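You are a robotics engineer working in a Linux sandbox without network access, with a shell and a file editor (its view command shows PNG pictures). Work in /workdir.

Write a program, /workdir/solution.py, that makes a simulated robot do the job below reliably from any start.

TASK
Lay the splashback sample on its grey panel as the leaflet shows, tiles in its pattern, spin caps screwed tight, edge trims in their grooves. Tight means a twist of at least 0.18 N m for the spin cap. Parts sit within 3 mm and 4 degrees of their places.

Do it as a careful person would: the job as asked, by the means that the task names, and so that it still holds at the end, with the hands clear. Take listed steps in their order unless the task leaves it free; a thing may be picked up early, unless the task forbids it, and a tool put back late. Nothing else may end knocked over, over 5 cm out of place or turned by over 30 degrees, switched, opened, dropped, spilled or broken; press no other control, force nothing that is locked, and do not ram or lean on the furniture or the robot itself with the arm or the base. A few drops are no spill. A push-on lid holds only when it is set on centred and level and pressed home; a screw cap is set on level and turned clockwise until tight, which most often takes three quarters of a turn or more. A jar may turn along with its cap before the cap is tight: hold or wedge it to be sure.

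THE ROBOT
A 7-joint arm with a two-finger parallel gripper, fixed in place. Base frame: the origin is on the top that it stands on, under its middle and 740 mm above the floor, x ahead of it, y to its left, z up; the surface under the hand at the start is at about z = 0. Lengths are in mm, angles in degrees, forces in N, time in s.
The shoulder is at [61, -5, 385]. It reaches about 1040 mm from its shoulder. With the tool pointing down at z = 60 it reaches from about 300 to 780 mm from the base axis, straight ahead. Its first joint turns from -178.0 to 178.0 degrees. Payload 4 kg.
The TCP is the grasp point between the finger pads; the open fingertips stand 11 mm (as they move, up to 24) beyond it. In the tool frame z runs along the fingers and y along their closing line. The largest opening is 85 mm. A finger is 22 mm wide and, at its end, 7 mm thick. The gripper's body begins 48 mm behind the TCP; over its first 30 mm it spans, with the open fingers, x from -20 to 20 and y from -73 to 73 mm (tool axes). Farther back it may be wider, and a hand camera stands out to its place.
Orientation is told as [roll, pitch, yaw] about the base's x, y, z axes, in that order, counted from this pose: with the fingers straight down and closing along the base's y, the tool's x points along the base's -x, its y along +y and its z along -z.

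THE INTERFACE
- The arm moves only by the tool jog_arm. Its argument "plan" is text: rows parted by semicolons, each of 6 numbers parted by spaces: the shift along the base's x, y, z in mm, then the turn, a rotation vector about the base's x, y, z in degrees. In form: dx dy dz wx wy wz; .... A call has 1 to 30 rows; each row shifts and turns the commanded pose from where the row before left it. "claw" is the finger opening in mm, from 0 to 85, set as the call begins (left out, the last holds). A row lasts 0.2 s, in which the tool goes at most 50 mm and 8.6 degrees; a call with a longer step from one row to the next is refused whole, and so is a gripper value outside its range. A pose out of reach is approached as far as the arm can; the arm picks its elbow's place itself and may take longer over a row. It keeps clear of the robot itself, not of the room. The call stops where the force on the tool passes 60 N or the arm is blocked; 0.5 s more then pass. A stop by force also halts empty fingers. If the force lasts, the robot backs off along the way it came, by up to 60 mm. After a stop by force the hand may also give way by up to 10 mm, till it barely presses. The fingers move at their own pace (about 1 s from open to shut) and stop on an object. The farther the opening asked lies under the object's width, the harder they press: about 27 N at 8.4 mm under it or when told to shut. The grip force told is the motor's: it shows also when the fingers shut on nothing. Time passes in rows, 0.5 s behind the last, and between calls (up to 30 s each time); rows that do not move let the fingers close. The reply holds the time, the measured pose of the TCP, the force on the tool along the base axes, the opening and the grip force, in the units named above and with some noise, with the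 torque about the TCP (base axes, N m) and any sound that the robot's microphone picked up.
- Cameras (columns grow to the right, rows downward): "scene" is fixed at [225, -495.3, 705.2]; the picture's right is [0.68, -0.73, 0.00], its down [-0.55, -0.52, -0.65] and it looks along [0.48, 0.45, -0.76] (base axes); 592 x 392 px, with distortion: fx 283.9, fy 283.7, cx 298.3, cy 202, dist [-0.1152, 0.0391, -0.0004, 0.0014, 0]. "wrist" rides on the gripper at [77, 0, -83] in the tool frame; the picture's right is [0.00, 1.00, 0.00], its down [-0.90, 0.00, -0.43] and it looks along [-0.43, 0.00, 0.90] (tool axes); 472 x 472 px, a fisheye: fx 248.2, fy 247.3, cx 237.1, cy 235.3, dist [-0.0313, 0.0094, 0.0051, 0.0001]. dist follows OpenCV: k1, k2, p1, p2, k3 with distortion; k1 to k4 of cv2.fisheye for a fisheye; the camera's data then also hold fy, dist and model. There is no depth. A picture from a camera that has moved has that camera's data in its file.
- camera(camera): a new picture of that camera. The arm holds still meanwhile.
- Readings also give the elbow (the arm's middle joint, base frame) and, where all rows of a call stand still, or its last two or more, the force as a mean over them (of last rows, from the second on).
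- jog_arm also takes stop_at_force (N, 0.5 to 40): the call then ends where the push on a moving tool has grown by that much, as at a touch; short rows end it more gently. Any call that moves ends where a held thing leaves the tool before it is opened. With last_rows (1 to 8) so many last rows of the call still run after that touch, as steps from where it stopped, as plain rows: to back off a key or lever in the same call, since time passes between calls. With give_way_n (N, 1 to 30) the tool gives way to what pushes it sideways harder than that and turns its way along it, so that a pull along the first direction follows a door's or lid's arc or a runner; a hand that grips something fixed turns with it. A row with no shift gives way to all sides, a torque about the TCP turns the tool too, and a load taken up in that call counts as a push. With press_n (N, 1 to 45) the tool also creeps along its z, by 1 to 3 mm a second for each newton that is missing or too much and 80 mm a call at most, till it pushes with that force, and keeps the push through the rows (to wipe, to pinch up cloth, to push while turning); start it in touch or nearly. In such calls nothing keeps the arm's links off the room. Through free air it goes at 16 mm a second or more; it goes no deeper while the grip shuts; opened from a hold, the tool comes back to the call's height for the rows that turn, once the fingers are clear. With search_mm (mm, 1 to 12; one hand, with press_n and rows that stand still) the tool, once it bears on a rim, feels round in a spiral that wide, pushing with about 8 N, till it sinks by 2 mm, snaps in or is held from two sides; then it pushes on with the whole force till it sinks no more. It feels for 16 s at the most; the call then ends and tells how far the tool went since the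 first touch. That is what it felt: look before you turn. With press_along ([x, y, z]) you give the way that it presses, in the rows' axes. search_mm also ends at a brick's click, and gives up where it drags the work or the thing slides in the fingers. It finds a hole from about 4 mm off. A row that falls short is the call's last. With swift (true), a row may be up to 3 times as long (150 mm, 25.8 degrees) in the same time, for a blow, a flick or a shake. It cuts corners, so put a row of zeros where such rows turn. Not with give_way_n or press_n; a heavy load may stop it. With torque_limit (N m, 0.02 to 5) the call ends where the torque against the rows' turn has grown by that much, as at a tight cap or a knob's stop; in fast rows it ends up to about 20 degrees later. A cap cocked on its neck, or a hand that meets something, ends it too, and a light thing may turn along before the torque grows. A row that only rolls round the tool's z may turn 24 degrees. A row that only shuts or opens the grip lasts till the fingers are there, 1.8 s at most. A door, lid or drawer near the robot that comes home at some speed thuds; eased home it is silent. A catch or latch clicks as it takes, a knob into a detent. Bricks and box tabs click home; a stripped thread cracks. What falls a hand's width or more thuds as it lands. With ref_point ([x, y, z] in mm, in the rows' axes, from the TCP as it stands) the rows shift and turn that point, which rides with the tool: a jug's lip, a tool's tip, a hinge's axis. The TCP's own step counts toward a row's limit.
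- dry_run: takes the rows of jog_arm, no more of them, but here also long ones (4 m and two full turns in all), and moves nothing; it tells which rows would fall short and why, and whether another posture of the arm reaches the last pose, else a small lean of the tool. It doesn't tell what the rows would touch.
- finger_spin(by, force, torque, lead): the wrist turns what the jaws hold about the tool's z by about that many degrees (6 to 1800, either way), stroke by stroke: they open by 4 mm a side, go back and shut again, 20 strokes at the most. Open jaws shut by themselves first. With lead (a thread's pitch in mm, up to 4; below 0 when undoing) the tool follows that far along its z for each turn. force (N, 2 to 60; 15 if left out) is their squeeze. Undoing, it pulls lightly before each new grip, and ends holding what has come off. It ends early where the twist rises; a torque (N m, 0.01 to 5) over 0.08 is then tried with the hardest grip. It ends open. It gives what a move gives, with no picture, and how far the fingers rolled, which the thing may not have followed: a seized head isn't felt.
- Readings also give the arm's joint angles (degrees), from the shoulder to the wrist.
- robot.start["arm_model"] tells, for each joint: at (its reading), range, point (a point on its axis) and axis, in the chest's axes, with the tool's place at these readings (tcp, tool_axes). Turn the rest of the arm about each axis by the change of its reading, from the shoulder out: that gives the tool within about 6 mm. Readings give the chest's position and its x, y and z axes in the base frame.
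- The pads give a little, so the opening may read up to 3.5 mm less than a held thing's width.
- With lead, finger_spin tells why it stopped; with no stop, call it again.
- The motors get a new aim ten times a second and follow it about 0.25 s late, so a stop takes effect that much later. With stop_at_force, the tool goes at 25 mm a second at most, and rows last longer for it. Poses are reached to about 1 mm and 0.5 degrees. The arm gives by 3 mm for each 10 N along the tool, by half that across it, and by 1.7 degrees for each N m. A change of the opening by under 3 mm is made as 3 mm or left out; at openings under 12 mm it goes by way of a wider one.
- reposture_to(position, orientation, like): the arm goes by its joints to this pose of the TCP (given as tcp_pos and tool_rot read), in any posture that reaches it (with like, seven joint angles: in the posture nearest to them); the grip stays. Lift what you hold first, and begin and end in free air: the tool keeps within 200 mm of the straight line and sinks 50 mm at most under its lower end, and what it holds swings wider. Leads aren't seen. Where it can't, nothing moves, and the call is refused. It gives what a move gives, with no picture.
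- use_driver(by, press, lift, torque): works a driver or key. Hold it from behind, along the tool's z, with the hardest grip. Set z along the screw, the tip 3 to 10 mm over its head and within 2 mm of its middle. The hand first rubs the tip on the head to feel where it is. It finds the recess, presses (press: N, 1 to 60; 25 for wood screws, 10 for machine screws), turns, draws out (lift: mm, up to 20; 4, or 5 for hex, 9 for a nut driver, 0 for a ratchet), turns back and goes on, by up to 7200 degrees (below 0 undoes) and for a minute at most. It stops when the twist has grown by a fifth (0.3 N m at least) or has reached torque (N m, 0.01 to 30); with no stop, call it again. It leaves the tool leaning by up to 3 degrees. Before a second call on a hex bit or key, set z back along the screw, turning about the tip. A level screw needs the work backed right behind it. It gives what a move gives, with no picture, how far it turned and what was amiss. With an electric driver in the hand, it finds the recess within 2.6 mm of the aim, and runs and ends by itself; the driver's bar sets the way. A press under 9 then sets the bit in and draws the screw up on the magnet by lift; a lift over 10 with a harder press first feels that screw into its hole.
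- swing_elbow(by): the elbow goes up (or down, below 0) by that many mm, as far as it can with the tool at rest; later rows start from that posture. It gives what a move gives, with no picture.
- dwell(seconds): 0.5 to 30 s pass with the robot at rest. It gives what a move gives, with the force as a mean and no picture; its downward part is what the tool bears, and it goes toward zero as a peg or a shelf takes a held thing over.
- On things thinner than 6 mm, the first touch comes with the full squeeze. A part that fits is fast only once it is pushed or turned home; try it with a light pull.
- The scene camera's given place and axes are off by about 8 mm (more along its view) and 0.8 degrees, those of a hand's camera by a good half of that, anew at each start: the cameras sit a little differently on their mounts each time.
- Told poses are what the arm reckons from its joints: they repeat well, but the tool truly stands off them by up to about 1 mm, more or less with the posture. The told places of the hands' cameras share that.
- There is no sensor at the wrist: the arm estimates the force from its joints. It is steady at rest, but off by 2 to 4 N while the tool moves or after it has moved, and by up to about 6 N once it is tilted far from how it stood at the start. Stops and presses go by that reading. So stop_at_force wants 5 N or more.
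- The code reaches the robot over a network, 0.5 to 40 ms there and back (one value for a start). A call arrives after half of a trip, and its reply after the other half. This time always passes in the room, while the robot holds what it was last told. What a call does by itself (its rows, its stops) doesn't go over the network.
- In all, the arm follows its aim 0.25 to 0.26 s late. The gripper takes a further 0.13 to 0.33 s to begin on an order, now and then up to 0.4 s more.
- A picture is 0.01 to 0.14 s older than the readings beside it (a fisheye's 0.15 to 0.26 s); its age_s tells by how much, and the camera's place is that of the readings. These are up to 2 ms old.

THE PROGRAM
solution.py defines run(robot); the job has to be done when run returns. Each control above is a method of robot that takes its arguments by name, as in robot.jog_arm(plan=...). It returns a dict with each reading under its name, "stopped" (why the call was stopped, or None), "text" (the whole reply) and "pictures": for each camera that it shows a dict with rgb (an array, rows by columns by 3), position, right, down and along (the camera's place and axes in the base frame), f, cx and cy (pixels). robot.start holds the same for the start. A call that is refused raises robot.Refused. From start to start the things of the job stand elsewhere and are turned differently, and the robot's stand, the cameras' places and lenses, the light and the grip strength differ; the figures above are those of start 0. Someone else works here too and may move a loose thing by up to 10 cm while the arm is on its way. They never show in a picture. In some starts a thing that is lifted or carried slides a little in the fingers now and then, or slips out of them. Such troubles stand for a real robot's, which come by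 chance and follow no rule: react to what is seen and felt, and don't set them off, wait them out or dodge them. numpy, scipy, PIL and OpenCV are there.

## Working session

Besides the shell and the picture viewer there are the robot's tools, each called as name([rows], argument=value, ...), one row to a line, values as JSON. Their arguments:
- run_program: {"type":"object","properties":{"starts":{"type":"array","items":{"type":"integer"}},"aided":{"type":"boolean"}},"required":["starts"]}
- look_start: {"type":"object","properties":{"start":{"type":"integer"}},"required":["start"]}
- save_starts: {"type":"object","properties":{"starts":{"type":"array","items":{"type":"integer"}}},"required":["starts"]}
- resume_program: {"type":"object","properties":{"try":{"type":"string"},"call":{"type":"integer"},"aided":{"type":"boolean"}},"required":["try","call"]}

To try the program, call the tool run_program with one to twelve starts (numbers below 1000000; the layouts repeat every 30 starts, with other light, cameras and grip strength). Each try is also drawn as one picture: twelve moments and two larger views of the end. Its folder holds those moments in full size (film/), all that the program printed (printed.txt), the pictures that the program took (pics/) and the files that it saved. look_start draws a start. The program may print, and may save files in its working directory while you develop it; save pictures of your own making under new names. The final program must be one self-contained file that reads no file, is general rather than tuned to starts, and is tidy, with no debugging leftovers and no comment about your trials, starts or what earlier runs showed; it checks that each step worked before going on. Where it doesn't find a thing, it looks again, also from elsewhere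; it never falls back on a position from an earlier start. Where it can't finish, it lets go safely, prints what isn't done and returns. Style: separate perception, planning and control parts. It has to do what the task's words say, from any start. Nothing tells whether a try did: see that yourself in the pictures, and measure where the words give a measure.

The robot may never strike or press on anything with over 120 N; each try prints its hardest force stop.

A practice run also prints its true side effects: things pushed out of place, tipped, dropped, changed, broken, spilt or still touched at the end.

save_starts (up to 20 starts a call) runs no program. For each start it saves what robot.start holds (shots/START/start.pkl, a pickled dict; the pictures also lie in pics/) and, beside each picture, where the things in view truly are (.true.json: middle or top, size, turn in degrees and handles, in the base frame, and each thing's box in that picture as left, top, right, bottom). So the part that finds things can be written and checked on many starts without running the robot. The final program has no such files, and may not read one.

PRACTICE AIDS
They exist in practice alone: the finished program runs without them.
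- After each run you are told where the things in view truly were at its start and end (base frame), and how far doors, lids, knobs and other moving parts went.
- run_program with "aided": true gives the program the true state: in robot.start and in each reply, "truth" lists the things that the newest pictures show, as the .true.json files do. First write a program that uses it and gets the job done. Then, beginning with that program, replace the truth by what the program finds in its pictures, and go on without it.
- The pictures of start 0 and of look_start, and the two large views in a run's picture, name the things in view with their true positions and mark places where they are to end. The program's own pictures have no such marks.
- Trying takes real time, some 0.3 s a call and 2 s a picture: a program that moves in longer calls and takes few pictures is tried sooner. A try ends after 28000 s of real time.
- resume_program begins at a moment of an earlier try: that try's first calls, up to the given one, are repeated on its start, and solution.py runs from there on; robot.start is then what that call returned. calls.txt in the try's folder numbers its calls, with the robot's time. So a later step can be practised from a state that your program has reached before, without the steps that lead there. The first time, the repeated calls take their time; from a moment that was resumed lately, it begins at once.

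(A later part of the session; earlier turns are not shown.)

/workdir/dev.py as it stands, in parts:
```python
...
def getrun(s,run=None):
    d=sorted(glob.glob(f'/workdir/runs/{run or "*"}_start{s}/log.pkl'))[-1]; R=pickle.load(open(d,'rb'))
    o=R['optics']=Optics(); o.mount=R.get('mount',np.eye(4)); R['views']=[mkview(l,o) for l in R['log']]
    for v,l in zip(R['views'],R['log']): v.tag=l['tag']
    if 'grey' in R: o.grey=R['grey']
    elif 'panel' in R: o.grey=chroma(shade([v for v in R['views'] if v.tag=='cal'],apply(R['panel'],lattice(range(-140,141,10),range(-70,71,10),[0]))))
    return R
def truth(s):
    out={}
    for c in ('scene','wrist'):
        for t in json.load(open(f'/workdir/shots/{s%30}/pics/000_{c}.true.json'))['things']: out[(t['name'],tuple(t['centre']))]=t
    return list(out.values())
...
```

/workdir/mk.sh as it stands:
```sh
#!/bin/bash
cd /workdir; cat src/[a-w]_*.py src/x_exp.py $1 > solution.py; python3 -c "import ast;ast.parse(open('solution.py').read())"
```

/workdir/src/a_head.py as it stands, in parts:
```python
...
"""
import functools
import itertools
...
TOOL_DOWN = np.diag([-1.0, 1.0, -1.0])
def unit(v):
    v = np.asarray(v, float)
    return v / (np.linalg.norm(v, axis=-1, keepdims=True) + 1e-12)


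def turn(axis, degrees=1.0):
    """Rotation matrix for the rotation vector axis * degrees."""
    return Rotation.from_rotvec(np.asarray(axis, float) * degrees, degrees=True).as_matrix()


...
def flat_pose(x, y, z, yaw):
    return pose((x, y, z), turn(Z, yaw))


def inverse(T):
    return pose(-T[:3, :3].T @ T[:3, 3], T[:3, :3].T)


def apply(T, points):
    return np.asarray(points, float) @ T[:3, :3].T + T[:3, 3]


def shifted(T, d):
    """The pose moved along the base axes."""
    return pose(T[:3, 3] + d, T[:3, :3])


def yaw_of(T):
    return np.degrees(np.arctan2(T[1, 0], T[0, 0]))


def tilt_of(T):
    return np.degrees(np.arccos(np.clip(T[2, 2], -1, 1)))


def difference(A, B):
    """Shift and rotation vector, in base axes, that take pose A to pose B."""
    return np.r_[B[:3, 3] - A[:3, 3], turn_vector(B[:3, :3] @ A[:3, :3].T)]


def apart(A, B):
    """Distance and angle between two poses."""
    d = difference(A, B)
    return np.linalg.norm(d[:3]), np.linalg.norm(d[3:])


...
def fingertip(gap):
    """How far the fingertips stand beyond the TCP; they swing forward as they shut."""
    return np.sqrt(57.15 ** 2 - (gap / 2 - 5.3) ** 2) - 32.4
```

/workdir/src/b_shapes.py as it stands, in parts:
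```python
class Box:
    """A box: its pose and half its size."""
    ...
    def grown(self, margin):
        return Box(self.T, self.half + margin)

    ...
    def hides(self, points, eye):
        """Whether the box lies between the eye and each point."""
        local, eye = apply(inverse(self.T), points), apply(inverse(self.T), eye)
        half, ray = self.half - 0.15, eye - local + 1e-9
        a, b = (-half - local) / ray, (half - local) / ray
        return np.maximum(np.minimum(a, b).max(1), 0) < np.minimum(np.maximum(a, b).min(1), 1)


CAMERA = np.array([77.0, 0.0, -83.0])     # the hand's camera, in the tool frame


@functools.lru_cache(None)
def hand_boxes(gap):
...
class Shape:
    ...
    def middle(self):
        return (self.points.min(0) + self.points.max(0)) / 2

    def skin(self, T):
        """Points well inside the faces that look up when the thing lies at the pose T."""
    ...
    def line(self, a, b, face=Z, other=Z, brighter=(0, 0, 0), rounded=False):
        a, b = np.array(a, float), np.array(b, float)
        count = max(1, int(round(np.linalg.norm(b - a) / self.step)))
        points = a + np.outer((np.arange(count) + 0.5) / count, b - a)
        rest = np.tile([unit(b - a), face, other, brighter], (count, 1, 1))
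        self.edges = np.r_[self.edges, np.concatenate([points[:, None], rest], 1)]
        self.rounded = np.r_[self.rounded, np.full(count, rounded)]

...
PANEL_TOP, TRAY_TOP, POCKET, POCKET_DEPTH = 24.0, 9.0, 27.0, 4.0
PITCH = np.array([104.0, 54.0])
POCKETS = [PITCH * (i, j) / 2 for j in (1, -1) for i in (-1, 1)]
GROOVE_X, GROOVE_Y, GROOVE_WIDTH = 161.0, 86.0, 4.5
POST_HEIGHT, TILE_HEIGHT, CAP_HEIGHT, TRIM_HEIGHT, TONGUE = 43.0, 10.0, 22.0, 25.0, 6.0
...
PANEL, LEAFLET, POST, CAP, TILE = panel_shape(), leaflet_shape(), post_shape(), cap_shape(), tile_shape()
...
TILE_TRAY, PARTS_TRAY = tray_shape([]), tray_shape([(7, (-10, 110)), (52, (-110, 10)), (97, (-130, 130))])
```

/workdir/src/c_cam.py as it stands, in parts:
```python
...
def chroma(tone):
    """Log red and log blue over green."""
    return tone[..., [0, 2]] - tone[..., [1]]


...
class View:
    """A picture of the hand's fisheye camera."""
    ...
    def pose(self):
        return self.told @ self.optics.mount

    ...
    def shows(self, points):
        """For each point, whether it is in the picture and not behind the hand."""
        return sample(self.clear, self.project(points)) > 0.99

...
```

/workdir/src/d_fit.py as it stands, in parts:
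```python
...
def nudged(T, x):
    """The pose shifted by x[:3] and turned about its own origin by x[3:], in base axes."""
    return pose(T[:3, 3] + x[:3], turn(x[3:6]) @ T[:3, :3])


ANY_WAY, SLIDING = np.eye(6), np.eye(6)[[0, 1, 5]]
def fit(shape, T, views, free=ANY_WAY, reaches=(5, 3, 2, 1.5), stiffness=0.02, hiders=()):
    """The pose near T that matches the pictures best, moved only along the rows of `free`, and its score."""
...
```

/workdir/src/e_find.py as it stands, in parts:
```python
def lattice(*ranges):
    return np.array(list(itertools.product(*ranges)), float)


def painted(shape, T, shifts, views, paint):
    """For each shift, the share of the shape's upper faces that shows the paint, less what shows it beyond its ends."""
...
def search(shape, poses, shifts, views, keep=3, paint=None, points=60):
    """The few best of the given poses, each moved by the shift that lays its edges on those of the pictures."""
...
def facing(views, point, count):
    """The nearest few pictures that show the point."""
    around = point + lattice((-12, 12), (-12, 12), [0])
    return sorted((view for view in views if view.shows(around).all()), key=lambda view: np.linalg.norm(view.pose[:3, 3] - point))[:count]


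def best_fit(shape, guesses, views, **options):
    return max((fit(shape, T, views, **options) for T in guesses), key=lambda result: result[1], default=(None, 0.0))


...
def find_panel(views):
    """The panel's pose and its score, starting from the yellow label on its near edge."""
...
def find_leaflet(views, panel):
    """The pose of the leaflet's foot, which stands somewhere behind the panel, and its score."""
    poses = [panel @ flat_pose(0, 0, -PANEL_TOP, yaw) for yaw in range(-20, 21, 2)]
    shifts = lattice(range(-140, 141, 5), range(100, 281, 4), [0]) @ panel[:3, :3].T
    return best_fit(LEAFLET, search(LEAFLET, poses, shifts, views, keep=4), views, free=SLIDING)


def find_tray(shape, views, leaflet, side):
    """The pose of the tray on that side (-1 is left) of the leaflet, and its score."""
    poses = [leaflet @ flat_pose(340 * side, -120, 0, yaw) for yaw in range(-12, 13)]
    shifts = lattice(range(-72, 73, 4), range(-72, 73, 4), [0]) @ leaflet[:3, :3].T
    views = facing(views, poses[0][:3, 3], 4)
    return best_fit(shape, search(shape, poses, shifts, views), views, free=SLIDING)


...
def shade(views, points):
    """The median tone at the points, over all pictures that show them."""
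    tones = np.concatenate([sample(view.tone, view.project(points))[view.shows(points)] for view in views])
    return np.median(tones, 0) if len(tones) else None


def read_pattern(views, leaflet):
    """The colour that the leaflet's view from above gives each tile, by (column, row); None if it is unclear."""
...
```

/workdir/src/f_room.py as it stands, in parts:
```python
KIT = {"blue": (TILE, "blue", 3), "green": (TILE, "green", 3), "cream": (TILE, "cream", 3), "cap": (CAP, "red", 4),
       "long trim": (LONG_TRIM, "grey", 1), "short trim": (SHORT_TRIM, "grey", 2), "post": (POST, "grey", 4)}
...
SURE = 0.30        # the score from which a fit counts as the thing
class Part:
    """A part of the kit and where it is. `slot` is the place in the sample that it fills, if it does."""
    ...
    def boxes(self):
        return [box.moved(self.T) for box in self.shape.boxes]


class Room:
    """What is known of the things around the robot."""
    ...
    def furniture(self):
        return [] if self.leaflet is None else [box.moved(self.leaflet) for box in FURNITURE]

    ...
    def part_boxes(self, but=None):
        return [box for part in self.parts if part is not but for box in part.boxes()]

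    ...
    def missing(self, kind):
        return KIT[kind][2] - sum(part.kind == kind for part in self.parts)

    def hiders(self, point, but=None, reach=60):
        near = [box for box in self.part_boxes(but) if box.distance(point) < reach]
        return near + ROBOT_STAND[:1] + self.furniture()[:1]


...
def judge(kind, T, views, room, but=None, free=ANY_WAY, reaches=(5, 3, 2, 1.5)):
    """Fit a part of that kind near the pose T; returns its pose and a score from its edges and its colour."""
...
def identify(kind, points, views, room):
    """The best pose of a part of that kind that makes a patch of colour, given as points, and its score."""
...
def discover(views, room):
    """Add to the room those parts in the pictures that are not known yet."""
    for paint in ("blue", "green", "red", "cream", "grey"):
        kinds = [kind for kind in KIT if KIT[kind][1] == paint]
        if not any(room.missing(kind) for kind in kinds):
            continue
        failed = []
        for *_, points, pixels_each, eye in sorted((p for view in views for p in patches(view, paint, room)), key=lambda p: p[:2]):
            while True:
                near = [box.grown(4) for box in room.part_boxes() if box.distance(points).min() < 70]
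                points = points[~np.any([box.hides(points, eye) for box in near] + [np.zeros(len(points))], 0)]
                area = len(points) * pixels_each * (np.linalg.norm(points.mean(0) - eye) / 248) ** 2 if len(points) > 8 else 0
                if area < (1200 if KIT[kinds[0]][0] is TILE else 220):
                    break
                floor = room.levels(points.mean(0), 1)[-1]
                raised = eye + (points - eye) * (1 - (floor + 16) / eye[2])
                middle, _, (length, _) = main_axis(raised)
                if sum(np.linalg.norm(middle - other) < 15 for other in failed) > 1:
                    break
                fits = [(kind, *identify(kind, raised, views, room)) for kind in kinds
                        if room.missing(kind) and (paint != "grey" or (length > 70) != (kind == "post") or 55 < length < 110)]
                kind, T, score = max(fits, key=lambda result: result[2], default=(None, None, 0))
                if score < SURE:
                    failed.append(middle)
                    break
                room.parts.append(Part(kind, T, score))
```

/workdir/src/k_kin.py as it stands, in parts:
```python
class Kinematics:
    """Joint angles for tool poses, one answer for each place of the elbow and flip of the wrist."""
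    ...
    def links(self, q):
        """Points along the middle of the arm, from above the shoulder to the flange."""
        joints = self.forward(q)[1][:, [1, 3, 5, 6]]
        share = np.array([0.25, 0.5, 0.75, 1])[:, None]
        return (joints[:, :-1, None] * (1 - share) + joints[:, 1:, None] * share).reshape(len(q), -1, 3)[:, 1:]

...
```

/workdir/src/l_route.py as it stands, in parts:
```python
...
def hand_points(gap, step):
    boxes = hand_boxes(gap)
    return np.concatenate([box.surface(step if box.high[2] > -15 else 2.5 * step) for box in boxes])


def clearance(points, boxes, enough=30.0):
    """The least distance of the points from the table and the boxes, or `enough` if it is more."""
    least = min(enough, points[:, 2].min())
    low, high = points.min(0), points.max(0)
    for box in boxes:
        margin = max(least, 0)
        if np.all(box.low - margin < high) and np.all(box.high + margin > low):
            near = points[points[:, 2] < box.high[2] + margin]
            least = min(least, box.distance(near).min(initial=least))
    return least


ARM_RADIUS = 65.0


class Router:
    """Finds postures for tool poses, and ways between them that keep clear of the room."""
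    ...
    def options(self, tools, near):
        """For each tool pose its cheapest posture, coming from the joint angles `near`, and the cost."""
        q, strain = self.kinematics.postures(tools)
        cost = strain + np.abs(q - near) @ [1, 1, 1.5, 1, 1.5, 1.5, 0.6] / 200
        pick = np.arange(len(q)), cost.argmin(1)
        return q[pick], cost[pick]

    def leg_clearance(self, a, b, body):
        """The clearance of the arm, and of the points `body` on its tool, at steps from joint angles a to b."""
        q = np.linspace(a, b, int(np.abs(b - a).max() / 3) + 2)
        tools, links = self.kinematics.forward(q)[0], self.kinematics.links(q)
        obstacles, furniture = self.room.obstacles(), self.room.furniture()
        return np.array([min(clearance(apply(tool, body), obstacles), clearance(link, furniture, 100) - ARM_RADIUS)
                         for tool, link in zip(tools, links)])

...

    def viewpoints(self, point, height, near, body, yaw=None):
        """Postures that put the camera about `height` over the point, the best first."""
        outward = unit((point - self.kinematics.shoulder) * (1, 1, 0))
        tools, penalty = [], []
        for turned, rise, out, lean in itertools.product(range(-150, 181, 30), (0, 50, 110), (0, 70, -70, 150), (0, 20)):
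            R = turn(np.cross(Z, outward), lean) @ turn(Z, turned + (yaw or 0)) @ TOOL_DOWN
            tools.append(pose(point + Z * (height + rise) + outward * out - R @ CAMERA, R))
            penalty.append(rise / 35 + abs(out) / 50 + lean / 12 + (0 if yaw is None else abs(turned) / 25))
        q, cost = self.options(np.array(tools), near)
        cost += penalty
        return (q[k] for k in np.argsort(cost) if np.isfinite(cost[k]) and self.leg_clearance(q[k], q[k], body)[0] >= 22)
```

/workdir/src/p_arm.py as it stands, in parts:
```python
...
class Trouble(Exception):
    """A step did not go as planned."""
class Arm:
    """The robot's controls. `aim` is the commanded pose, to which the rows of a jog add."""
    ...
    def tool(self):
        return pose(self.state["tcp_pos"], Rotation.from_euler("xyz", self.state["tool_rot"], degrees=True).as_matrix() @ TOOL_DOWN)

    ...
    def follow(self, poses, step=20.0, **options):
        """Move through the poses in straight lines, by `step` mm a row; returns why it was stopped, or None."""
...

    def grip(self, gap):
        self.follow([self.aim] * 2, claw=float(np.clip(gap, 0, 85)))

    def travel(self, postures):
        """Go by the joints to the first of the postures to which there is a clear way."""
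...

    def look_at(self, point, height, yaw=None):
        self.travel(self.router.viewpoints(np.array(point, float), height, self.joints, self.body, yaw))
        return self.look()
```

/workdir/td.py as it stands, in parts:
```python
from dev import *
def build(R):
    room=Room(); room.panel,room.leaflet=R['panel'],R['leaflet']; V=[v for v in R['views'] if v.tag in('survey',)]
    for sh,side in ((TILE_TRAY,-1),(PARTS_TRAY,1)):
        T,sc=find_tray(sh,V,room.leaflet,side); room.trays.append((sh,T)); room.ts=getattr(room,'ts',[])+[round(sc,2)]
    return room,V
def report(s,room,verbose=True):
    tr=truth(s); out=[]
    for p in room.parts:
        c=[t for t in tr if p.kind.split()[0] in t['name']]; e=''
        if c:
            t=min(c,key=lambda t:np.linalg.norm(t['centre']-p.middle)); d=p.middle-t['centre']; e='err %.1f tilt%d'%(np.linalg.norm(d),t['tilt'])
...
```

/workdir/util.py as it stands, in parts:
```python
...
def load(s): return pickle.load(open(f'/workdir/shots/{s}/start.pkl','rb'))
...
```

```bash
cd /workdir && python3 - <<'E'
s=open('src/l_route.py').read()
a=s.index("def clearance("); b=s.index("ARM_RADIUS")
cl=s[a:b]; s=s[:a]+s[b:]
open('src/l_route.py','w').write(s)
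t=open('src/b_shapes.py').read()
t=t.replace("CAMERA = np",cl.rstrip()+"\n\n\nCAMERA = np")
open('src/b_shapes.py','w').write(t)
E
cat > src/m_grasp.py <<'E'


class Grasp:
    """A hold on a part: the tool's pose in the part's frame, the width between the pads, and how poor a hold it is."""

    def __init__(self, H, width, cost):
        self.H, self.width, self.cost = H, width, cost


def grasp_family(frames, width, spots, leans):
    """Grasps that close along y of a frame and come from its z side, leaning about the closing line.

    A spot is (shift along x, depth of the pads' lowest corner under the frame, cost).
    """
    for F, flip, lean, (shift, depth, cost) in itertools.product(frames, (0, 180), leans, spots):
        R = turn(Z, flip) @ turn(Y, lean) @ TOOL_DOWN
        reach = (depth - 11 * abs(R[2, 0])) / -R[2, 2]
        yield Grasp(F @ pose(X * shift + R[:, 2] * (reach - fingertip(width)), R), width, cost + abs(shift) / 20)


@functools.lru_cache(None)
def grasps_of(shape):
    slight, steep = (0, -10, 10, -20, 20, -32, 32), (-60, -52, -44, 44, 52, 60)
    on_side = pose(R=turn(Y, 90))
    if shape is POST:
        straight, diagonal = ([flat_pose(0, 0, 31, yaw + a) for a in (0, 90)] for yaw in (0, 45))
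        lying = [flat_pose(0, 0, 27, yaw) @ on_side for yaw in range(0, 360, 90)]
        families = [grasp_family(diagonal, 12, [(0, 12, 0)], slight + (-45, 45)), grasp_family(straight, 14, [(0, 12, 0.8)], slight + (-45, 45)),
                    grasp_family(lying, 14, [(0, 7, 1.5), (-5, 5, 2.5)], steep + (0,))]
    elif shape is CAP:
        standing = [flat_pose(0, 0, 15, yaw) for yaw in range(0, 180, 15)]
        lying = [flat_pose(0, 0, 11, yaw) @ on_side for yaw in (0, 180)]
        families = [grasp_family(standing, 28, [(0, 8, 0), (0, 4, 0.5)], slight),
                    grasp_family(lying, 28, [(-3, 10, 1.5), (3, 10, 1.5), (-4, 7, 2), (4, 7, 2)], steep + (0,))]
    elif shape is TILE:
        spots = [(shift, depth, cost) for shift in (0, -14, 14, -28, 28) for depth, cost in ((7.5, 0), (5.5, 0.3))]
        families = [grasp_family([pose(Z * TILE_HEIGHT)], 50, spots, slight)]
    else:
        shifts = (0, -15, 15, -30, 30, -45, 45)
        sides = [pose((0, 0, TRIM_HEIGHT / 2), turn(X, a)) for a in (90, -90)]
        families = [grasp_family([pose(Z * TRIM_HEIGHT)], 12, [(shift, 8.0, 0) for shift in shifts], slight),
                    grasp_family([pose(Z * TRIM_HEIGHT)], 12, [(shift, 15, 0.5) for shift in shifts], steep + (-32, 32)),
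                    grasp_family(sides, TRIM_HEIGHT, [(shift, 4.5, 1) for shift in shifts], steep + (-32, 32, 0))]
    return list(itertools.chain(*families))


def lookalikes(shape, T):
    """The poses in which a part looks just as it does at T."""
    step = 90 if shape is POST else 15 if shape is CAP else 180
    return [T @ flat_pose(0, 0, 0, yaw) for yaw in range(0, 360, step)]


class Stop:
    """A pose at which the hand grips or lets go, the way up from it, and the posture at the top of that way."""

    def __init__(self, tool, way, posture, opening):
        self.tool, self.way, self.posture, self.opening = tool, way, posture, opening


class Planner:
    """Chooses how to take a part so that it can also be set down where it has to go."""

    def __init__(self, router):
        self.router, self.room = router, router.room

    def reach(self, tools, rise, near):
        """For each tool pose the cost of getting there from `rise` above it, and the posture up there."""
        cost, postures = np.full(len(tools), np.inf), np.zeros((len(tools), 7))
        lean = np.degrees(np.arccos(np.clip(-tools[:, 2, 2], -1, 1)))
        usable = (lean < 66) & (np.abs(tools[:, 2, 1]) < 0.55)
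        if usable.any():
            above = tools[usable].copy()
            above[:, 2, 3] += rise
            (low, low_strain), (high, high_strain) = (self.router.kinematics.postures(T) for T in (tools[usable], above))
            total = np.maximum(low_strain, high_strain) + np.abs(high - near) @ JOINT_COST + (np.abs(high - low).max(2) / 25) ** 3
            pick = np.arange(len(total)), total.argmin(1)
            cost[usable], postures[usable] = total[pick] + lean[usable] / 12, high[pick]
        return cost, postures

    def stop(self, part, grasp, tool, rise, posture, openings, least):
        """The stop with the widest of the openings that leaves the hand room, and its cost; None if there is no room."""
        obstacles, arm_room = self.room.obstacles(part), clearance(self.router.kinematics.links(posture[None])[0], self.room.furniture(), 100)
        way = Z - tool[:3, 1] * tool[2, 1]
        way *= rise / way[2]
        for extra in openings if arm_room > ARM_RADIUS + 15 else ():
            opening = min(85, grasp.width + extra)
            points = apply(tool, np.r_[hand_points(opening, 5.0), hand_points(grasp.width, 8.0)])
            tips = points[:, 2] < points[:, 2].min() + 20
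            room = min(clearance(points[tips], obstacles, 5), *(clearance(points[~tips] + way * share, obstacles, 9) - 4 for share in (0, 0.5, 1)))
            if room >= least:
                return Stop(tool, way, posture, opening), (5 - room) / 5 + (openings[0] - extra) / 12
        return None, np.inf

    def transfer(self, part, targets, rise, near, slack=0.0):
        """The best grasp, with the stops that pick the part and that set it at one of the targets, or None.

        With `slack` the part may be let go so far above its target.
        """
        grasps = grasps_of(part.shape)
        holds = np.array([grasp.H for grasp in grasps])
        pick_cost, pick_postures = self.reach(part.T @ holds, PICK_RISE, near)
        picks = {}
        for k in np.flatnonzero(np.isfinite(pick_cost)):
            stop, cost = self.stop(part, grasps[k], part.T @ holds[k], PICK_RISE, pick_postures[k], (22, 12, 7), 1.2)
            if stop:
                picks[k] = stop, cost + pick_cost[k] + grasps[k].cost
        pairs = [(k, T) for k in sorted(picks, key=lambda k: picks[k][1])[:max(12, 1500 // len(targets))] for T in targets]
        if not pairs:
            return None
        tools = np.array([shifted(T @ holds[k], Z * slack) for k, T in pairs])
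        costs, postures = self.reach(tools, rise, np.array([picks[k][0].posture for k, _ in pairs])[:, None])
        costs += [picks[k][1] for k, _ in pairs]
        best, least = None, np.inf
        for n in itertools.takewhile(lambda n: costs[n] < least, np.argsort(costs)[:150]):
            k, T = pairs[n]
            stop, cost = self.stop(part, grasps[k], tools[n], rise, postures[n], (10, 6), 0.3)
            if costs[n] + cost < least:
                best, least = (grasps[k], picks[k][0], stop, T), costs[n] + cost
        return best


PICK_RISE = 50.0


class Slot:
    """A place in the sample, for a part of some kind. `rise` is the height from which the part comes straight down."""

    def __init__(self, name, kind, x, y, z, yaw, rise, slack=0.0):
        self.name, self.kind, self.local, self.rise, self.slack = name, kind, flat_pose(x, y, z, yaw), rise, slack


def slots_for(pattern):
    """All places, in the leaflet's order."""
    def corner(x, y):
        return ("far " if y > 0 else "near ") + ("right" if x > 0 else "left")

    columns, rows = {0: "centre", -1: "left", 1: "right"}, {0: "middle", 1: "far", -1: "near"}
    return [Slot(corner(x, y) + " post", "post", x, y, -POCKET_DEPTH, 0, 30) for x, y in POCKETS] \
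        + [Slot(f"{columns[i]} tile of the {rows[j]} row", pattern[i, j], *PITCH * (i, j), 0, 0, 62, 6.0 * abs(j)) for j in rows for i in columns] \
        + [Slot(corner(x, y) + " cap", "cap", x, y, TILE_HEIGHT, 0, 52) for x, y in POCKETS] \
        + [Slot("long trim", "long trim", 0, GROOVE_Y, -TONGUE, 0, 40)] \
        + [Slot(columns[i] + " trim", "short trim", i * GROOVE_X, 0, -TONGUE, 90, 40) for i in (-1, 1)]
E
python3 - <<'E'
s=open('/workdir/src/l_route.py').read()
s=s.replace("ARM_RADIUS = 65.0","ARM_RADIUS = 65.0\nJOINT_COST = np.array([1, 1, 1.5, 1, 1.5, 1.5, 0.7]) / 200").replace("np.abs(q - near) @ [1, 1, 1.5, 1, 1.5, 1.5, 0.6] / 200","np.abs(q - near) @ JOINT_COST")
open('/workdir/src/l_route.py','w').write(s)
E
cat > tp.py <<'E'
from td import *
PAT={(-1, -1): 'green', (-1, 0): 'cream', (-1, 1): 'blue', (0, -1): 'cream', (0, 0): 'blue', (0, 1): 'green', (1, -1): 'blue', (1, 0): 'green', (1, 1): 'cream'}
for s in map(int,sys.argv[1:]):
    R=getrun(s); room,V=build(R); discover(V,room); room.unexplored=0; st=load(s%30); pl=Planner(Router(Kinematics(st),room)); q=np.array(st['joint angles'])
    for slot in slots_for(PAT):
        t=time.time(); G=room.panel@slot.local
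        for part in [p for p in room.parts if p.kind==slot.kind and not p.slot]:
            r=pl.transfer(part,lookalikes(part.shape,G),slot.rise,q,slot.slack)
            if r: break
        if r:
            g,a,b,T=r; print(slot.name,'w',g.width,'lean %.0f %.0f'%(180-tilt_of(a.tool),180-tilt_of(b.tool)),a.opening,b.opening,a.posture.round(),b.posture.round(),'%.1fs'%(time.time()-t)); q=b.posture
        else: print(slot.name,'NONE',part.middle.round(),round(tilt_of(part.T)),'%.1fs'%(time.time()-t))
        part.T,part.slot=G,slot
E
python3 tp.py 20
```

```text
far left post w 12 lean 1 0 34 22 [-22.  38.   0. 125.   1.  17.  85.] [ 36.  41.  -0. 121.   0.  18.  99.] 0.6s
far right post w 12 lean 1 0 34 22 [-11.  38.  -0. 125.  -1.  18.  85.] [ 20.  39.  -0. 131.   0.  10. 114.] 0.7s
near left post w 12 lean 11 10 34 22 [-29.  38.   0. 127.  -1.  25.  -4.] [ 42.  42.  -0. 119.   1.  29.   2.] 0.5s
near right post NONE [164. -74.  12.] 98 0.2s
centre tile of the middle row w 50 lean 4 0 72 60 [ 54.  56.  -0.  81.   3.  47. -51.] [  31.   36.   -0.  131.    0.   14. -121.] 0.8s
left tile of the middle row w 50 lean 1 0 72 60 [ 58.  60.   0.  70.  -0.  50. -53.] [  44.   39.   -0.  119.    0.   22. -134.] 0.5s
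right tile of the middle row w 50 lean 1 0 72 60 [ 76.  59.   0.  72.   2.  49. -67.] [ 55.  51.  64. 139. -78.  46. -21.] 0.5s
centre tile of the far row w 50 lean 2 0 72 60 [ 63.  71.   0.  43.   1.  67. -59.] [  26.   37.   -0.  122.    0.   21. -117.] 0.5s
left tile of the far row w 50 lean 2 0 72 60 [ 71.  46.  -0. 111.  -1.  21. -65.] [  42.   42.   -0.  107.    0.   31. -132.] 0.8s
right tile of the far row w 50 lean 1 0 72 60 [ 50.  70.  -0.  45.   0.  64. -46.] [  10.   35.    0.  128.   -0.   17. -100.] 0.4s
centre tile of the near row w 50 lean 8 10 72 60 [ 64.  57.  -0.  76.  -7.  52. -54.] [ 45.  35.   0. 132.  19.  22.  26.] 0.6s
left tile of the near row w 50 lean 10 10 72 60 [ 58.  78.   0.  27.   8.  70. 124.] [ 56.  39.   0. 117.  10.  33.  25.] 0.4s
right tile of the near row NONE [503. 443.  12.] 4 1.0s
far left cap w 28 lean 1 0 50 38 [-30.  46.  -0. 106.  -1.  28.   0.] [ 36.  37.   0. 121.  -0.  22.   9.] 1.5s
far right cap w 28 lean 9 10 50 38 [-13.  39.  -0. 138.  -1.  12.  -2.] [ 24.  38.   0. 121.   7.  31.  15.] 1.1s
near left cap w 28 lean 9 10 50 38 [-17.  51.   0.  92. -11.  43. -35.] [ 42.  39.  -0. 118.   1.  33.   2.] 2.2s
near right cap w 28 lean 33 32 50 38 [-13.  50.   0. 137. -22.  26.   6.] [ -2.  44.  -0. 122. -32.  43. -14.] 0.9s
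long trim NONE [ 398. -310.    5.] 91 0.6s
left trim w 12 lean 0 0 34 22 [-25.  41.   0. 115.   1.  23.  24.] [ 50.  43.  -0. 111.  -0.  26. -50.] 0.5s
right trim NONE [ 252. -187.   15.] 89 0.4s
```

```bash
cd /workdir && cat > t2.py <<'E'
from dev import *
k=Kinematics(load(0)); print(k.shoulder,k.upper,k.fore,k.hand,k.limits.tolist(), np.sqrt(k.upper**2+k.fore**2+2*k.upper*k.fore*np.cos(np.radians([145,144]))))
for n in range(30):
    tr=[t for t in truth(n) if 'panel' in t['name']][0]; P=flat_pose(*tr['centre'][:2],24,tr['yaw']); sh=Kinematics(load(n)).shoulder
    d=lambda pts: np.hypot(*(apply(P,np.c_[pts,np.zeros(len(pts))])-sh)[:,:2].T).round().astype(int)
    print(n,'caps',d([(-52,-27),(52,-27)]).min(),'mid',d([(-104,0),(0,0),(104,0)]).min(),'near',d([(-104,-54),(0,-54),(104,-54)]),'trims',d([(-161,0),(161,0)]).min(),'shoulder in panel',apply(inverse(P),sh)[:2].round(),end=' |\n')
E
python3 t2.py
```

```text
[ 59.8   0.  384.9] 420.820317998163 314.3928762005305 309.5001807669221 [[-175.0, 175.0], [-126.0, 126.0], [-175.0, 175.0], [2.0, 145.0], [-175.0, 175.0], [-117.0, 117.0], [-175.0, 175.0]] [243.27 248.72]
0 caps 194 mid 220 near [248 184 166] trims 233 shoulder in panel [  81. -219.] |
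1 caps 187 mid 200 near [272 192 147] trims 202 shoulder in panel [ 126. -199.] |
2 caps 285 mid 308 near [254 274 328] trims 313 shoulder in panel [-104. -308.] |
3 caps 316 mid 324 near [388 318 272] trims 315 shoulder in panel [ 183. -315.] |
4 caps 297 mid 327 near [273 277 318] trims 339 shoulder in panel [ -63. -324.] |
5 caps 307 mid 318 near [375 308 265] trims 311 shoulder in panel [ 169. -311.] |
6 caps 257 mid 266 near [335 261 214] trims 260 shoulder in panel [ 160. -260.] |
7 caps 283 mid 283 near [234 296 376] trims 267 shoulder in panel [-209. -263.] |
8 caps 201 mid 216 near [277 202 163] trims 220 shoulder in panel [ 120. -216.] |
9 caps 262 mid 250 near [207 286 377] trims 224 shoulder in panel [-240. -210.] |
10 caps 300 mid 325 near [271 285 334] trims 332 shoulder in panel [ -91. -324.] |
11 caps 261 mid 280 near [314 253 226] trims 284 shoulder in panel [ 114. -280.] |
12 caps 226 mid 253 near [270 213 199] trims 264 shoulder in panel [  81. -251.] |
13 caps 291 mid 304 near [356 290 251] trims 300 shoulder in panel [ 154. -300.] |
14 caps 325 mid 331 near [401 330 279] trims 319 shoulder in panel [ 199. -317.] |
15 caps 303 mid 314 near [371 303 261] trims 308 shoulder in panel [ 166. -308.] |
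16 caps 227 mid 258 near [205 209 259] trims 274 shoulder in panel [ -59. -254.] |
17 caps 295 mid 309 near [359 293 256] trims 305 shoulder in panel [ 152. -305.] |
18 caps 268 mid 293 near [240 254 306] trims 302 shoulder in panel [ -87. -293.] |
19 caps 276 mid 279 near [364 286 229] trims 267 shoulder in panel [ 192. -265.] |
20 caps 273 mid 282 near [348 276 229] trims 275 shoulder in panel [ 165. -275.] |
21 caps 256 mid 267 near [331 259 214] trims 262 shoulder in panel [ 154. -262.] |
22 caps 263 mid 294 near [286 243 240] trims 308 shoulder in panel [  58. -290.] |
23 caps 249 mid 248 near [348 264 199] trims 234 shoulder in panel [ 195. -231.] |
24 caps 282 mid 292 near [239 284 354] trims 286 shoulder in panel [-164. -286.] |
25 caps 240 mid 240 near [338 254 191] trims 227 shoulder in panel [ 187. -226.] |
26 caps 251 mid 251 near [201 263 346] trims 238 shoulder in panel [-190. -236.] |
27 caps 286 mid 313 near [260 268 313] trims 324 shoulder in panel [ -73. -312.] |
28 caps 256 mid 275 near [311 249 221] trims 279 shoulder in panel [ 115. -275.] |
29 caps 327 mid 334 near [283 331 401] trims 324 shoulder in panel [-195. -322.] |
```

```bash
cd /workdir
python3 - <<'E'
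s=open('src/m_grasp.py').read()
a=s.index("    def transfer("); b=s.index("def slots_for")
s=s[:a]+'''    def picks(self, part, near):
        """The ways to take the part, as (cost, grasp, stop), the cheapest first."""
        grasps = grasps_of(part.shape)
        tools = part.T @ np.array([grasp.H for grasp in grasps])
        costs, postures = self.reach(tools, PICK_RISE, near)
        found = []
        for grasp, tool, cost, posture in zip(grasps, tools, costs, postures):
            if np.isfinite(cost):
                stop, tightness = self.stop(part, grasp, tool, PICK_RISE, posture, (22, 12, 7), 1.2)
                found += [(cost + tightness + grasp.cost, grasp, stop)] if stop else []
        return sorted(found, key=lambda pick: pick[0])

    def transfer(self, part, picks, goal):
        """The cheapest of the picks that also brings the part to the goal, as a Transfer; None if there is none."""
        pairs = list(itertools.product(picks[:max(24, 1500 // len(goal.targets))], goal.targets))
        if not pairs:
            return None
        tools = np.array([goal.tool_for(T, grasp) for (_, grasp, _), (T, _) in pairs])
        costs, postures = self.reach(tools, goal.rise, np.array([stop.posture for (_, _, stop), _ in pairs])[:, None])
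        costs += [first + second + (tool - T @ grasp.H)[2, 3] / 3 for ((first, grasp, _), (T, second)), tool in zip(pairs, tools)]
        best, least = None, np.inf
        for n in itertools.takewhile(lambda n: costs[n] < least, np.argsort(costs)[:150]):
            (_, grasp, pick), (T, _) = pairs[n]
            place, tightness = self.stop(part, grasp, tools[n], goal.rise, postures[n], (10, 6), 0.2)
            if costs[n] + tightness < least:
                least = costs[n] + tightness
                best = Transfer(grasp, pick, place, T, least)
        return best


Transfer = collections.namedtuple("Transfer", "grasp pick place target cost")
PICK_RISE = 50.0


class Goal:
    """Where a part may be set down: poses with their costs, and the height from which it comes straight down.

    The fingertips stay above `floor`, so the part may have to be let go a little above its target.
    """

    def __init__(self, targets, rise, floor=0.0):
        self.targets, self.rise, self.floor = targets, rise, floor

    def tool_for(self, target, grasp):
        tool = target @ grasp.H
        tips = apply(tool, Box.CORNERS * (11, grasp.width / 2 + 7.3, 0) + Z * fingertip(grasp.width))
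        return shifted(tool, Z * max(0, self.floor - tips[:, 2].min()))


class Slot:
    """A place in the sample, for a part of some kind. `row` is 1 or -1 for the tiles of the far and near rows."""

    def __init__(self, name, kind, x, y, z, yaw, rise, row=0):
        self.name, self.kind, self.local, self.rise, self.row = name, kind, flat_pose(x, y, z, yaw), rise, row
        self.shape = KIT[kind][0]

    def goal(self, panel):
        """Where the arm cannot stand upright, a near tile is let go with its outer edge raised."""
        hinge = pose(Y * 25)
        tips = (0, 4, 8, 12) if self.row < 0 else (0,)
        targets = [(T, tip / 3) for tip in tips
                   for T in lookalikes(self.shape, panel @ self.local @ hinge @ pose(R=turn(X, -tip)) @ inverse(hinge))]
        return Goal(targets, self.rise, panel[2, 3] + TILE_HEIGHT + 0.5 if self.row else 0.0)


'''+s[b:]
s=s.replace("0, 0, 62, 6.0 * abs(j))","0, 0, 62, j)")
open('src/m_grasp.py','w').write(s)
s=open('src/a_head.py').read()
s=s.replace("import functools","import collections\nimport functools")
open('src/a_head.py','w').write(s)

s=open('src/f_room.py').read()
s=s.replace('''        if not any(room.missing(kind) for kind in kinds):
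            continue
''','')
s=s.replace('''                fits = [(kind, *identify(kind, raised, views, room)) for kind in kinds
                        if room.missing(kind) and (paint != "grey" or (length > 70) != (kind == "post") or 55 < length < 110)]''','''                fits = [(kind, *identify(kind, raised, views, room)) for kind in kinds
                        if paint != "grey" or (length > 70) != (kind == "post") or 55 < length < 110]''')
s=s.replace('''                if score < SURE:
                    failed.append(middle)
                    break
                room.parts.append(Part(kind, T, score))
''','''                if score < SURE or not room.add(Part(kind, T, score), views):
                    failed.append(middle)
                    break


def review(views, room):
    """Bring the loose parts up to date with new pictures: forget those that are gone, add those that have come."""
    for part in [part for part in room.parts if not part.slot]:
        seen = [view for view in facing(views, part.middle, 3) if room.in_sight(part, view)]
        if seen:
            T, score = judge(part.kind, part.T, seen, room, part)
            colour = max(painted(part.shape, part.T, np.zeros((1, 3)), [view], part.paint)[0] for view in seen)
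            if score >= SURE and len(seen) > 1:
                part.T, part.score = T, score
            elif (score < 0.6 * SURE or apart(T, part.T)[0] > 6) and colour < 0.7 and fit(part.shape, part.T, seen, SLIDING, (2, 1.5))[1] < SURE:
                room.parts.remove(part)
    discover(views, room)


def in_hand(part, grasp, view, room):
    """The grasp as the picture shows it, and its score. Between the pads a part can only slide and swivel."""
    axes = np.kron(np.eye(2), view.tool[:3, :3].T)
    firm = dict(free=axes, stiffness=np.array([0.05, 1, 0.05, 3, 0.3, 3]))
    T, score = fit(part.shape, view.tool @ inverse(grasp), [view], **firm)
    if score < 0.42:
        pads = view.tool @ pose(Z * 15)
        poses = [pads @ pose(R=turn(Y, a)) @ inverse(pads) @ view.tool @ inverse(grasp) for a in range(-40, 41, 4)]
        shifts = lattice(np.arange(-16, 17, 2), [0], np.arange(-4, 15, 2)) @ axes[:3, :3]
        guesses = search(part.shape, poses, shifts, [view], 4, part.paint)
        T, score = max((T, score), best_fit(part.shape, guesses, [view], **firm), key=lambda result: result[1])
    return inverse(T) @ view.tool, score
''')
s=s.replace('''    def hiders(self''','''    def add(self, part, views):
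        """Take in a part. If the kit is complete already, it must be a known one that has been moved here."""
        if self.missing(part.kind) <= 0:
            stale = [other for other in self.parts if other.kind == part.kind and not other.slot
                     and not any(self.in_sight(other, view) for view in views)]
            if part.score < 0.42 or not stale:
                return False
            self.parts.remove(min(stale, key=lambda other: np.linalg.norm(other.middle - part.middle)))
        self.parts.append(part)
        return True

    def in_sight(self, part, view):
        """Whether the picture shows most of the part, from near by and from above."""
        points, eye = part.shape.skin(part.T), view.pose[:3, 3]
        hidden = np.any([box.hides(points, eye) for box in self.hiders(part.middle, part)], 0)
        return np.mean(view.shows(points) & ~hidden) > 0.6 and unit(eye - part.middle)[2] > 0.6

    def hiders(self''')
open('src/f_room.py','w').write(s)

s=open('src/p_arm.py').read()
s=s.replace('''    def grip(self, gap):''','''    def home_in(self, T, lead):
        """Come to the pose T from `lead` (shift and turn) off it, making up for the joints' lag."""
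        aim = T
        for _ in range(4):
            self.follow([nudged(aim, lead), aim], step=4.0)
            error = difference(self.tool, T)
            if np.linalg.norm(error[:2]) < 0.2 and abs(error[5]) < 0.15:
                return
            aim = nudged(aim, error)

    def lower(self, way, force=8.0, step=5.0):
        """Move along the way until the tool touches something; returns whether it did."""
        return bool(self.follow([shifted(self.aim, way)], step=step, stop_at_force=force))

    def grip(self, gap):''')
s=s.replace("self.follow([self.aim] * 2, claw=float(np.clip(gap, 0, 85)))","self.follow([self.aim], claw=float(np.clip(gap, 0, 85)))")
open('src/p_arm.py','w').write(s)
E
cat > src/r_job.py <<'E'


# ========================================================================= the job

SURVEY = ((-300, -290), (-430, -130), (-290, -60), (0, -290), (260, -330), (410, -280), (300, -140), (440, -50), (300, 10))


class Job:
    def __init__(self, robot):
        self.room = Room()
        router = Router(Kinematics(robot.start), self.room)
        self.planner, self.arm = Planner(router), Arm(robot, router)
        self.slots = []

    # ---- getting to know the bench

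    def find_work(self):
        """Find the panel and the leaflet, and read the pattern."""
        arm, room = self.arm, self.room
        arm.follow([shifted(arm.aim, Z * max(0, 340 - arm.aim[2, 3]))], claw=85.0)
        for bearing in (0, 40, -40, 80, -80):
            panel, score = find_panel([arm.look_at(turn(Z, bearing) @ X * 370, 430)])
            if score < SURE:
                continue
            views = []
            for x, y in ((-70, 70), (90, 70), (100, 140), (-20, 0)):
                views.append(arm.look_at(apply(panel, (x, y, -PANEL_TOP)), 400))
                panel, score = fit(PANEL, panel, views, SLIDING, (9, 6, 4, 2))
                if score < SURE:
                    break
                leaflet, score = find_leaflet(views, panel)
                pattern = read_pattern(views, leaflet)
                if len(views) > 1 and score > SURE and pattern:
                    room.panel, room.leaflet, room.unexplored, self.slots = panel, leaflet, 64.0, slots_for(pattern)
                    return
        raise Trouble("the panel and the leaflet were not found")

    def calibrate(self):
        arm, room = self.arm, self.room
        stations = ((60, 0, 0), (40, -20, -45), (0, 20, -90), (-40, -20, -135), (-60, 0, 180))
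        views = [arm.look_at(apply(room.panel, (x, y, 0)), 165, [yaw_of(room.panel) + yaw]) for x, y, yaw in stations]
        arm.optics.mount, room.panel, score = calibrate(views, room.panel)
        arm.optics.grey = chroma(shade(views, apply(room.panel, lattice(range(-140, 141, 10), range(-70, 71, 10), [0]))))
        trace("calibrate", score, difference(np.eye(4), arm.optics.mount), room.panel[:3, 3], yaw_of(room.panel))

    def survey(self):
        arm, room = self.arm, self.room
        heading = yaw_of(room.leaflet)
        views = [arm.look_at(apply(room.leaflet, (x, y, 0)), 270, [heading, heading + 180]) for x, y in SURVEY]
        room.trays = [(shape, find_tray(shape, views, room.leaflet, side)[0]) for shape, side in ((TILE_TRAY, -1), (PARTS_TRAY, 1))]
        review(views, room)
        room.unexplored = 0.0
        trace("survey", {k: room.missing(k) for k in KIT if room.missing(k)})

    # ---- handling parts

    def pick(self, part, goal):
        arm, room, planner = self.arm, self.room, self.planner
        plan = planner.transfer(part, planner.picks(part, arm.joints), goal)
        if not plan:
            raise Trouble("no plan")
        arm.grip(85)
        views = [arm.look_at(part.middle, 190, [yaw_of(plan.pick.tool) + 180])]
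        arm.travel([plan.pick.posture])
        views.append(arm.look())
        before = part.T
        review(views, room)
        if part not in room.parts:
            raise Trouble("the part is gone")
        trace("pick", part.kind, part.middle, tilt_of(part.T), part.score, difference(before, part.T))
        plan = planner.transfer(part, planner.picks(part, arm.joints), goal)
        arm.travel([plan.pick.posture])
        arm.grip(plan.pick.opening)
        arm.aim = shifted(plan.pick.tool, Z * PICK_RISE)
        arm.follow([shifted(plan.pick.tool, plan.pick.way)])
        if arm.follow([plan.pick.tool], step=5.0, stop_at_force=10.0):
            trace("touched early", difference(arm.tool, plan.pick.tool))
        arm.grip(0)
        held = inverse(part.T) @ arm.tool
        room.parts.remove(part)
        arm.follow([shifted(arm.aim, plan.pick.way)], step=10.0)
        H, score = in_hand(part, plan.grasp.H, arm.look(), room)
        trace("in hand", score, difference(inverse(plan.grasp.H), inverse(H)), "vs seen", difference(inverse(held), inverse(H)))
        arm.load = apply(inverse(H), part.shape.points[::3])
        return plan._replace(grasp=Grasp(H, plan.grasp.width, 0))

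    def sight(self, part, grasp):
        view = self.arm.look()
        H, score = in_hand(part, grasp.H, view, self.room)
        part.T = view.tool @ inverse(H)
        panel, panel_score = fit(PANEL, self.room.panel, [view], np.eye(6)[[0, 1, 2, 5]], hiders=self.room.part_boxes() + [b.grown(1.5) for b in part.boxes()], stiffness=np.array([.02, .02, 1, .02]))
        trace("sight", score, difference(inverse(grasp.H), inverse(H)), "panel", panel_score, difference(self.room.panel, panel))
        return Grasp(H, grasp.width, 0), panel

    def fill(self, slot):
        arm, room = self.arm, self.room
        goal = slot.goal(room.panel)
        loose = [part for part in room.parts if part.kind == slot.kind and not part.slot]
        plans = [(self.planner.transfer(part, self.planner.picks(part, arm.joints), goal), part) for part in loose]
        part = min(((plan.cost, n, part) for n, (plan, part) in enumerate(plans) if plan))[2]
        plan = self.pick(part, goal)
        local = inverse(room.panel) @ plan.target
        arm.travel([plan.place.posture])
        grasp, panel = self.sight(part, plan.grasp)
        entry = {"post": 4, "cap": 29}.get(slot.kind, 39 if slot.shape is TILE else 10)
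        arm.follow([shifted(panel @ local @ grasp.H, Z * (entry + 9))], step=10.0)
        grasp, panel = self.sight(part, grasp)
        tool = slot.goal(panel).tool_for(panel @ local, grasp)
        seated = panel @ local @ grasp.H
        arm.home_in(shifted(seated, Z * (entry + 3)), np.array([1.5, 1.5, 4, 0, 0, 1.0]))
        trace("homed", difference(arm.tool, shifted(seated, Z * (entry + 3))))
        touched = arm.lower(Z * (tool[2, 3] - arm.tool[2, 3] - 2.5), 6.0, 2.0)
        trace("lowered", touched, difference(arm.tool, tool))
        arm.load = np.zeros((0, 3))
        if slot.kind == "cap":
            for _ in range(3):
                arm.command("finger_spin", by=720, force=20, torque=0.3, lead=2.0)
                trace(arm.state["text"][:700], arm.tool[2, 3] - tool[2, 3])
                if "tight" in arm.state["text"] or "rose" in arm.state["text"] or arm.state["stopped"]:
                    break
            arm.aim = arm.tool
        else:
            arm.grip(plan.place.opening)
        arm.follow([shifted(arm.aim, Z * 55)], step=10.0)
        arm.grip(85)
        view = arm.look()
        panel, _ = fit(PANEL, room.panel, [view], SLIDING, hiders=room.part_boxes())
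        want = min(lookalikes(part.shape, panel @ slot.local), key=lambda T: apart(T, plan.target)[1])
        T, score = judge(part.kind, want, [view], room)
        trace("RESULT", slot.name, score, difference(np.eye(4), inverse(want) @ T))
        part.T, part.slot = room.panel @ slot.local, slot
        room.parts.append(part)
E
python3 - <<'E'
s=open('/workdir/src/l_route.py').read()
a=s.index("    def viewpoints(")
s=s[:a]+'''    def viewpoints(self, point, height, near, body, yaws=None):
        """Postures that put the camera about `height` over the point, with the tool near one of the yaws; the best first."""
        outward = unit((point - self.kinematics.shoulder) * (1, 1, 0))
        tools, penalty = [], []
        for turned, rise, out, lean in itertools.product(range(-150, 181, 30), (0, 50, 110), (0, 70, -70, 150), (0, 20)):
            yaw = turned + (yaws[0] if yaws else 0)
            R = turn(np.cross(Z, outward), lean) @ turn(Z, yaw) @ TOOL_DOWN
            tools.append(pose(point + Z * (height + rise) + outward * out - R @ CAMERA, R))
            off = min(abs((yaw - wanted + 180) % 360 - 180) for wanted in yaws or [yaw])
            penalty.append(rise / 35 + abs(out) / 50 + lean / 12 + off / 25)
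        q, cost = self.options(np.array(tools), near)
        cost += penalty
        return (q[k] for k in np.argsort(cost) if np.isfinite(cost[k]) and self.leg_clearance(q[k], q[k], body)[0] >= 22)
'''
open('/workdir/src/l_route.py','w').write(s)
s=open('/workdir/src/p_arm.py').read()
s=s.replace("height, yaw=None):","height, yaws=None):").replace("self.body, yaw))","self.body, yaws))")
open('/workdir/src/p_arm.py','w').write(s)
s=open('/workdir/src/r_job.py').read()
s=s.replace("        arm.aim = shifted(plan.pick.tool, Z * PICK_RISE)\n","")
open('/workdir/src/r_job.py','w').write(s)
E
cat > src/x_exp.py <<'E'

import pickle, time, traceback, base64, zlib
LOG=[]; TAG=['']; OUT=open('trace.txt','w'); NCALL=[0]
def trace(*a):
    print('#',*[('%.2f'%x if isinstance(x,(float,np.floating)) else x) for x in a],file=OUT,flush=True)
def look(self):
    self.command("dwell", seconds=0.5)
    o=self.robot.camera(camera="wrist"); NCALL[0]+=1
    LOG.append(dict(pic=o['pictures']['wrist'],state={k:v for k,v in self.state.items() if k not in('pictures','truth')},tag=TAG[0],truth=o.get('truth'),call=NCALL[0]))
    print('   pic',len(LOG)-1,file=OUT)
    return View(o["pictures"]["wrist"], self.tool, round(self.gap), self.optics)
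Arm.look=look
_command=Arm.command
def command(self,name,**k):
    NCALL[0]+=1
    try: r=_command(self,name,**k)
    except self.robot.Refused as e:
        print('   REFUSED',name,np.round(k.get('position',0)),np.round(k.get('like',0)),e,file=OUT); raise
    s=self.state; extra=[l for l in s['text'].split('\n') if l.split(':')[0].strip() not in ('t','tcp_pos','tool_rot','force','torque','finger_gap','grip_force','joint angles','elbow','chest position','chest axes','')]
    if name!='dwell' or extra: print('  ',NCALL[0],name[:4],s['t'],s['tcp_pos'],s['tool_rot'],'F',s['force'],'M',s['torque'][2],'g',s['finger_gap'],s['grip_force'],np.round(s['joint angles']).astype(int).tolist() if name[0]=='r' else '',{a:b for a,b in k.items() if a not in('plan','position','orientation','like')} or '',r or '',' '.join(extra)[:300],file=OUT,flush=True)
    return r
Arm.command=command
np.set_printoptions(precision=2,suppress=True,linewidth=170)
def snap(job):
    r=job.room
    return dict(panel=r.panel,leaflet=r.leaflet,trays=[T for _,T in r.trays],parts=[(p.kind,p.T,p.score,p.slot and p.slot.name) for p in r.parts],mount=job.arm.optics.mount,grey=job.arm.optics.grey,kinds=[s.kind for s in job.slots],call=NCALL[0],aim=job.arm.aim)
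PAT={(-1, -1): 'green', (-1, 0): 'cream', (-1, 1): 'blue', (0, -1): 'cream', (0, 0): 'blue', (0, 1): 'green', (1, -1): 'blue', (1, 0): 'green', (1, 1): 'cream'}
def restore(job,S):
    r=job.room; r.panel,r.leaflet,r.unexplored=S['panel'],S['leaflet'],0.0; r.trays=list(zip((TILE_TRAY,PARTS_TRAY),S['trays'])); job.slots=slots_for(PAT)
    job.arm.optics.mount,job.arm.optics.grey=S['mount'],S['grey']; job.arm.aim=S['aim']; NCALL[0]=S['call']; r.parts=[]
    for k,T,sc,sl in S['parts']:
        p=Part(k,T,sc); p.slot=next((s for s in job.slots if s.name==sl),None); r.parts.append(p)
SNAPS={}
def dump(job):
    pickle.dump(dict(log=LOG,snaps=SNAPS,**snap(job)),open('log.pkl','wb'))
E
cat > e2.py <<'E'
def run(robot):
    job=Job(robot)
    try:
        TAG[0]='high'; job.find_work(); TAG[0]='cal'; job.calibrate(); TAG[0]='survey'; job.survey()
        for slot in job.slots:
            TAG[0]=slot.name; SNAPS[slot.name]=snap(job); trace('=====',slot.name,NCALL[0])
            job.fill(slot)
    except Exception: traceback.print_exc(file=OUT); print(traceback.format_exc()[-300:])
    dump(job)
E
./mk.sh e2.py; sed -i 's/r=pl.transfer(part,lookalikes(part.shape,G),slot.rise,q,slot.slack)/r=pl.transfer(part,pl.picks(part,q),slot.goal(room.panel))/; s/g,a,b,T=r;/g,a,b,T,c=r;/' tp.py; python3 tp.py 20 | grep near
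```

```text
near left post w 12 lean 11 10 34 22 [-29.  38.   0. 127.  -1.  25.  -4.] [ 42.  42.  -0. 119.   1.  29.   2.] 0.5s
near right post NONE [164. -74.  12.] 98 0.2s
centre tile of the near row w 50 lean 8 10 72 60 [ 64.  57.  -0.  76.  -7.  52. -54.] [ 45.  35.   0. 132.  19.  22.  26.] 0.8s
left tile of the near row w 50 lean 10 10 72 60 [ 58.  78.   0.  27.   8.  70. 124.] [ 56.  39.  -0. 117.  10.  33.  25.] 0.4s
right tile of the near row NONE [503. 443.  12.] 4 1.1s
near left cap w 28 lean 9 10 50 38 [-17.  51.   0.  92. -11.  43. -35.] [ 42.  39.  -0. 118.   1.  33.   2.] 2.3s
near right cap w 28 lean 33 32 50 38 [-13.  50.   0. 137. -22.  26.   6.] [ -2.  44.  -0. 122. -32.  43. -14.] 1.0s
```

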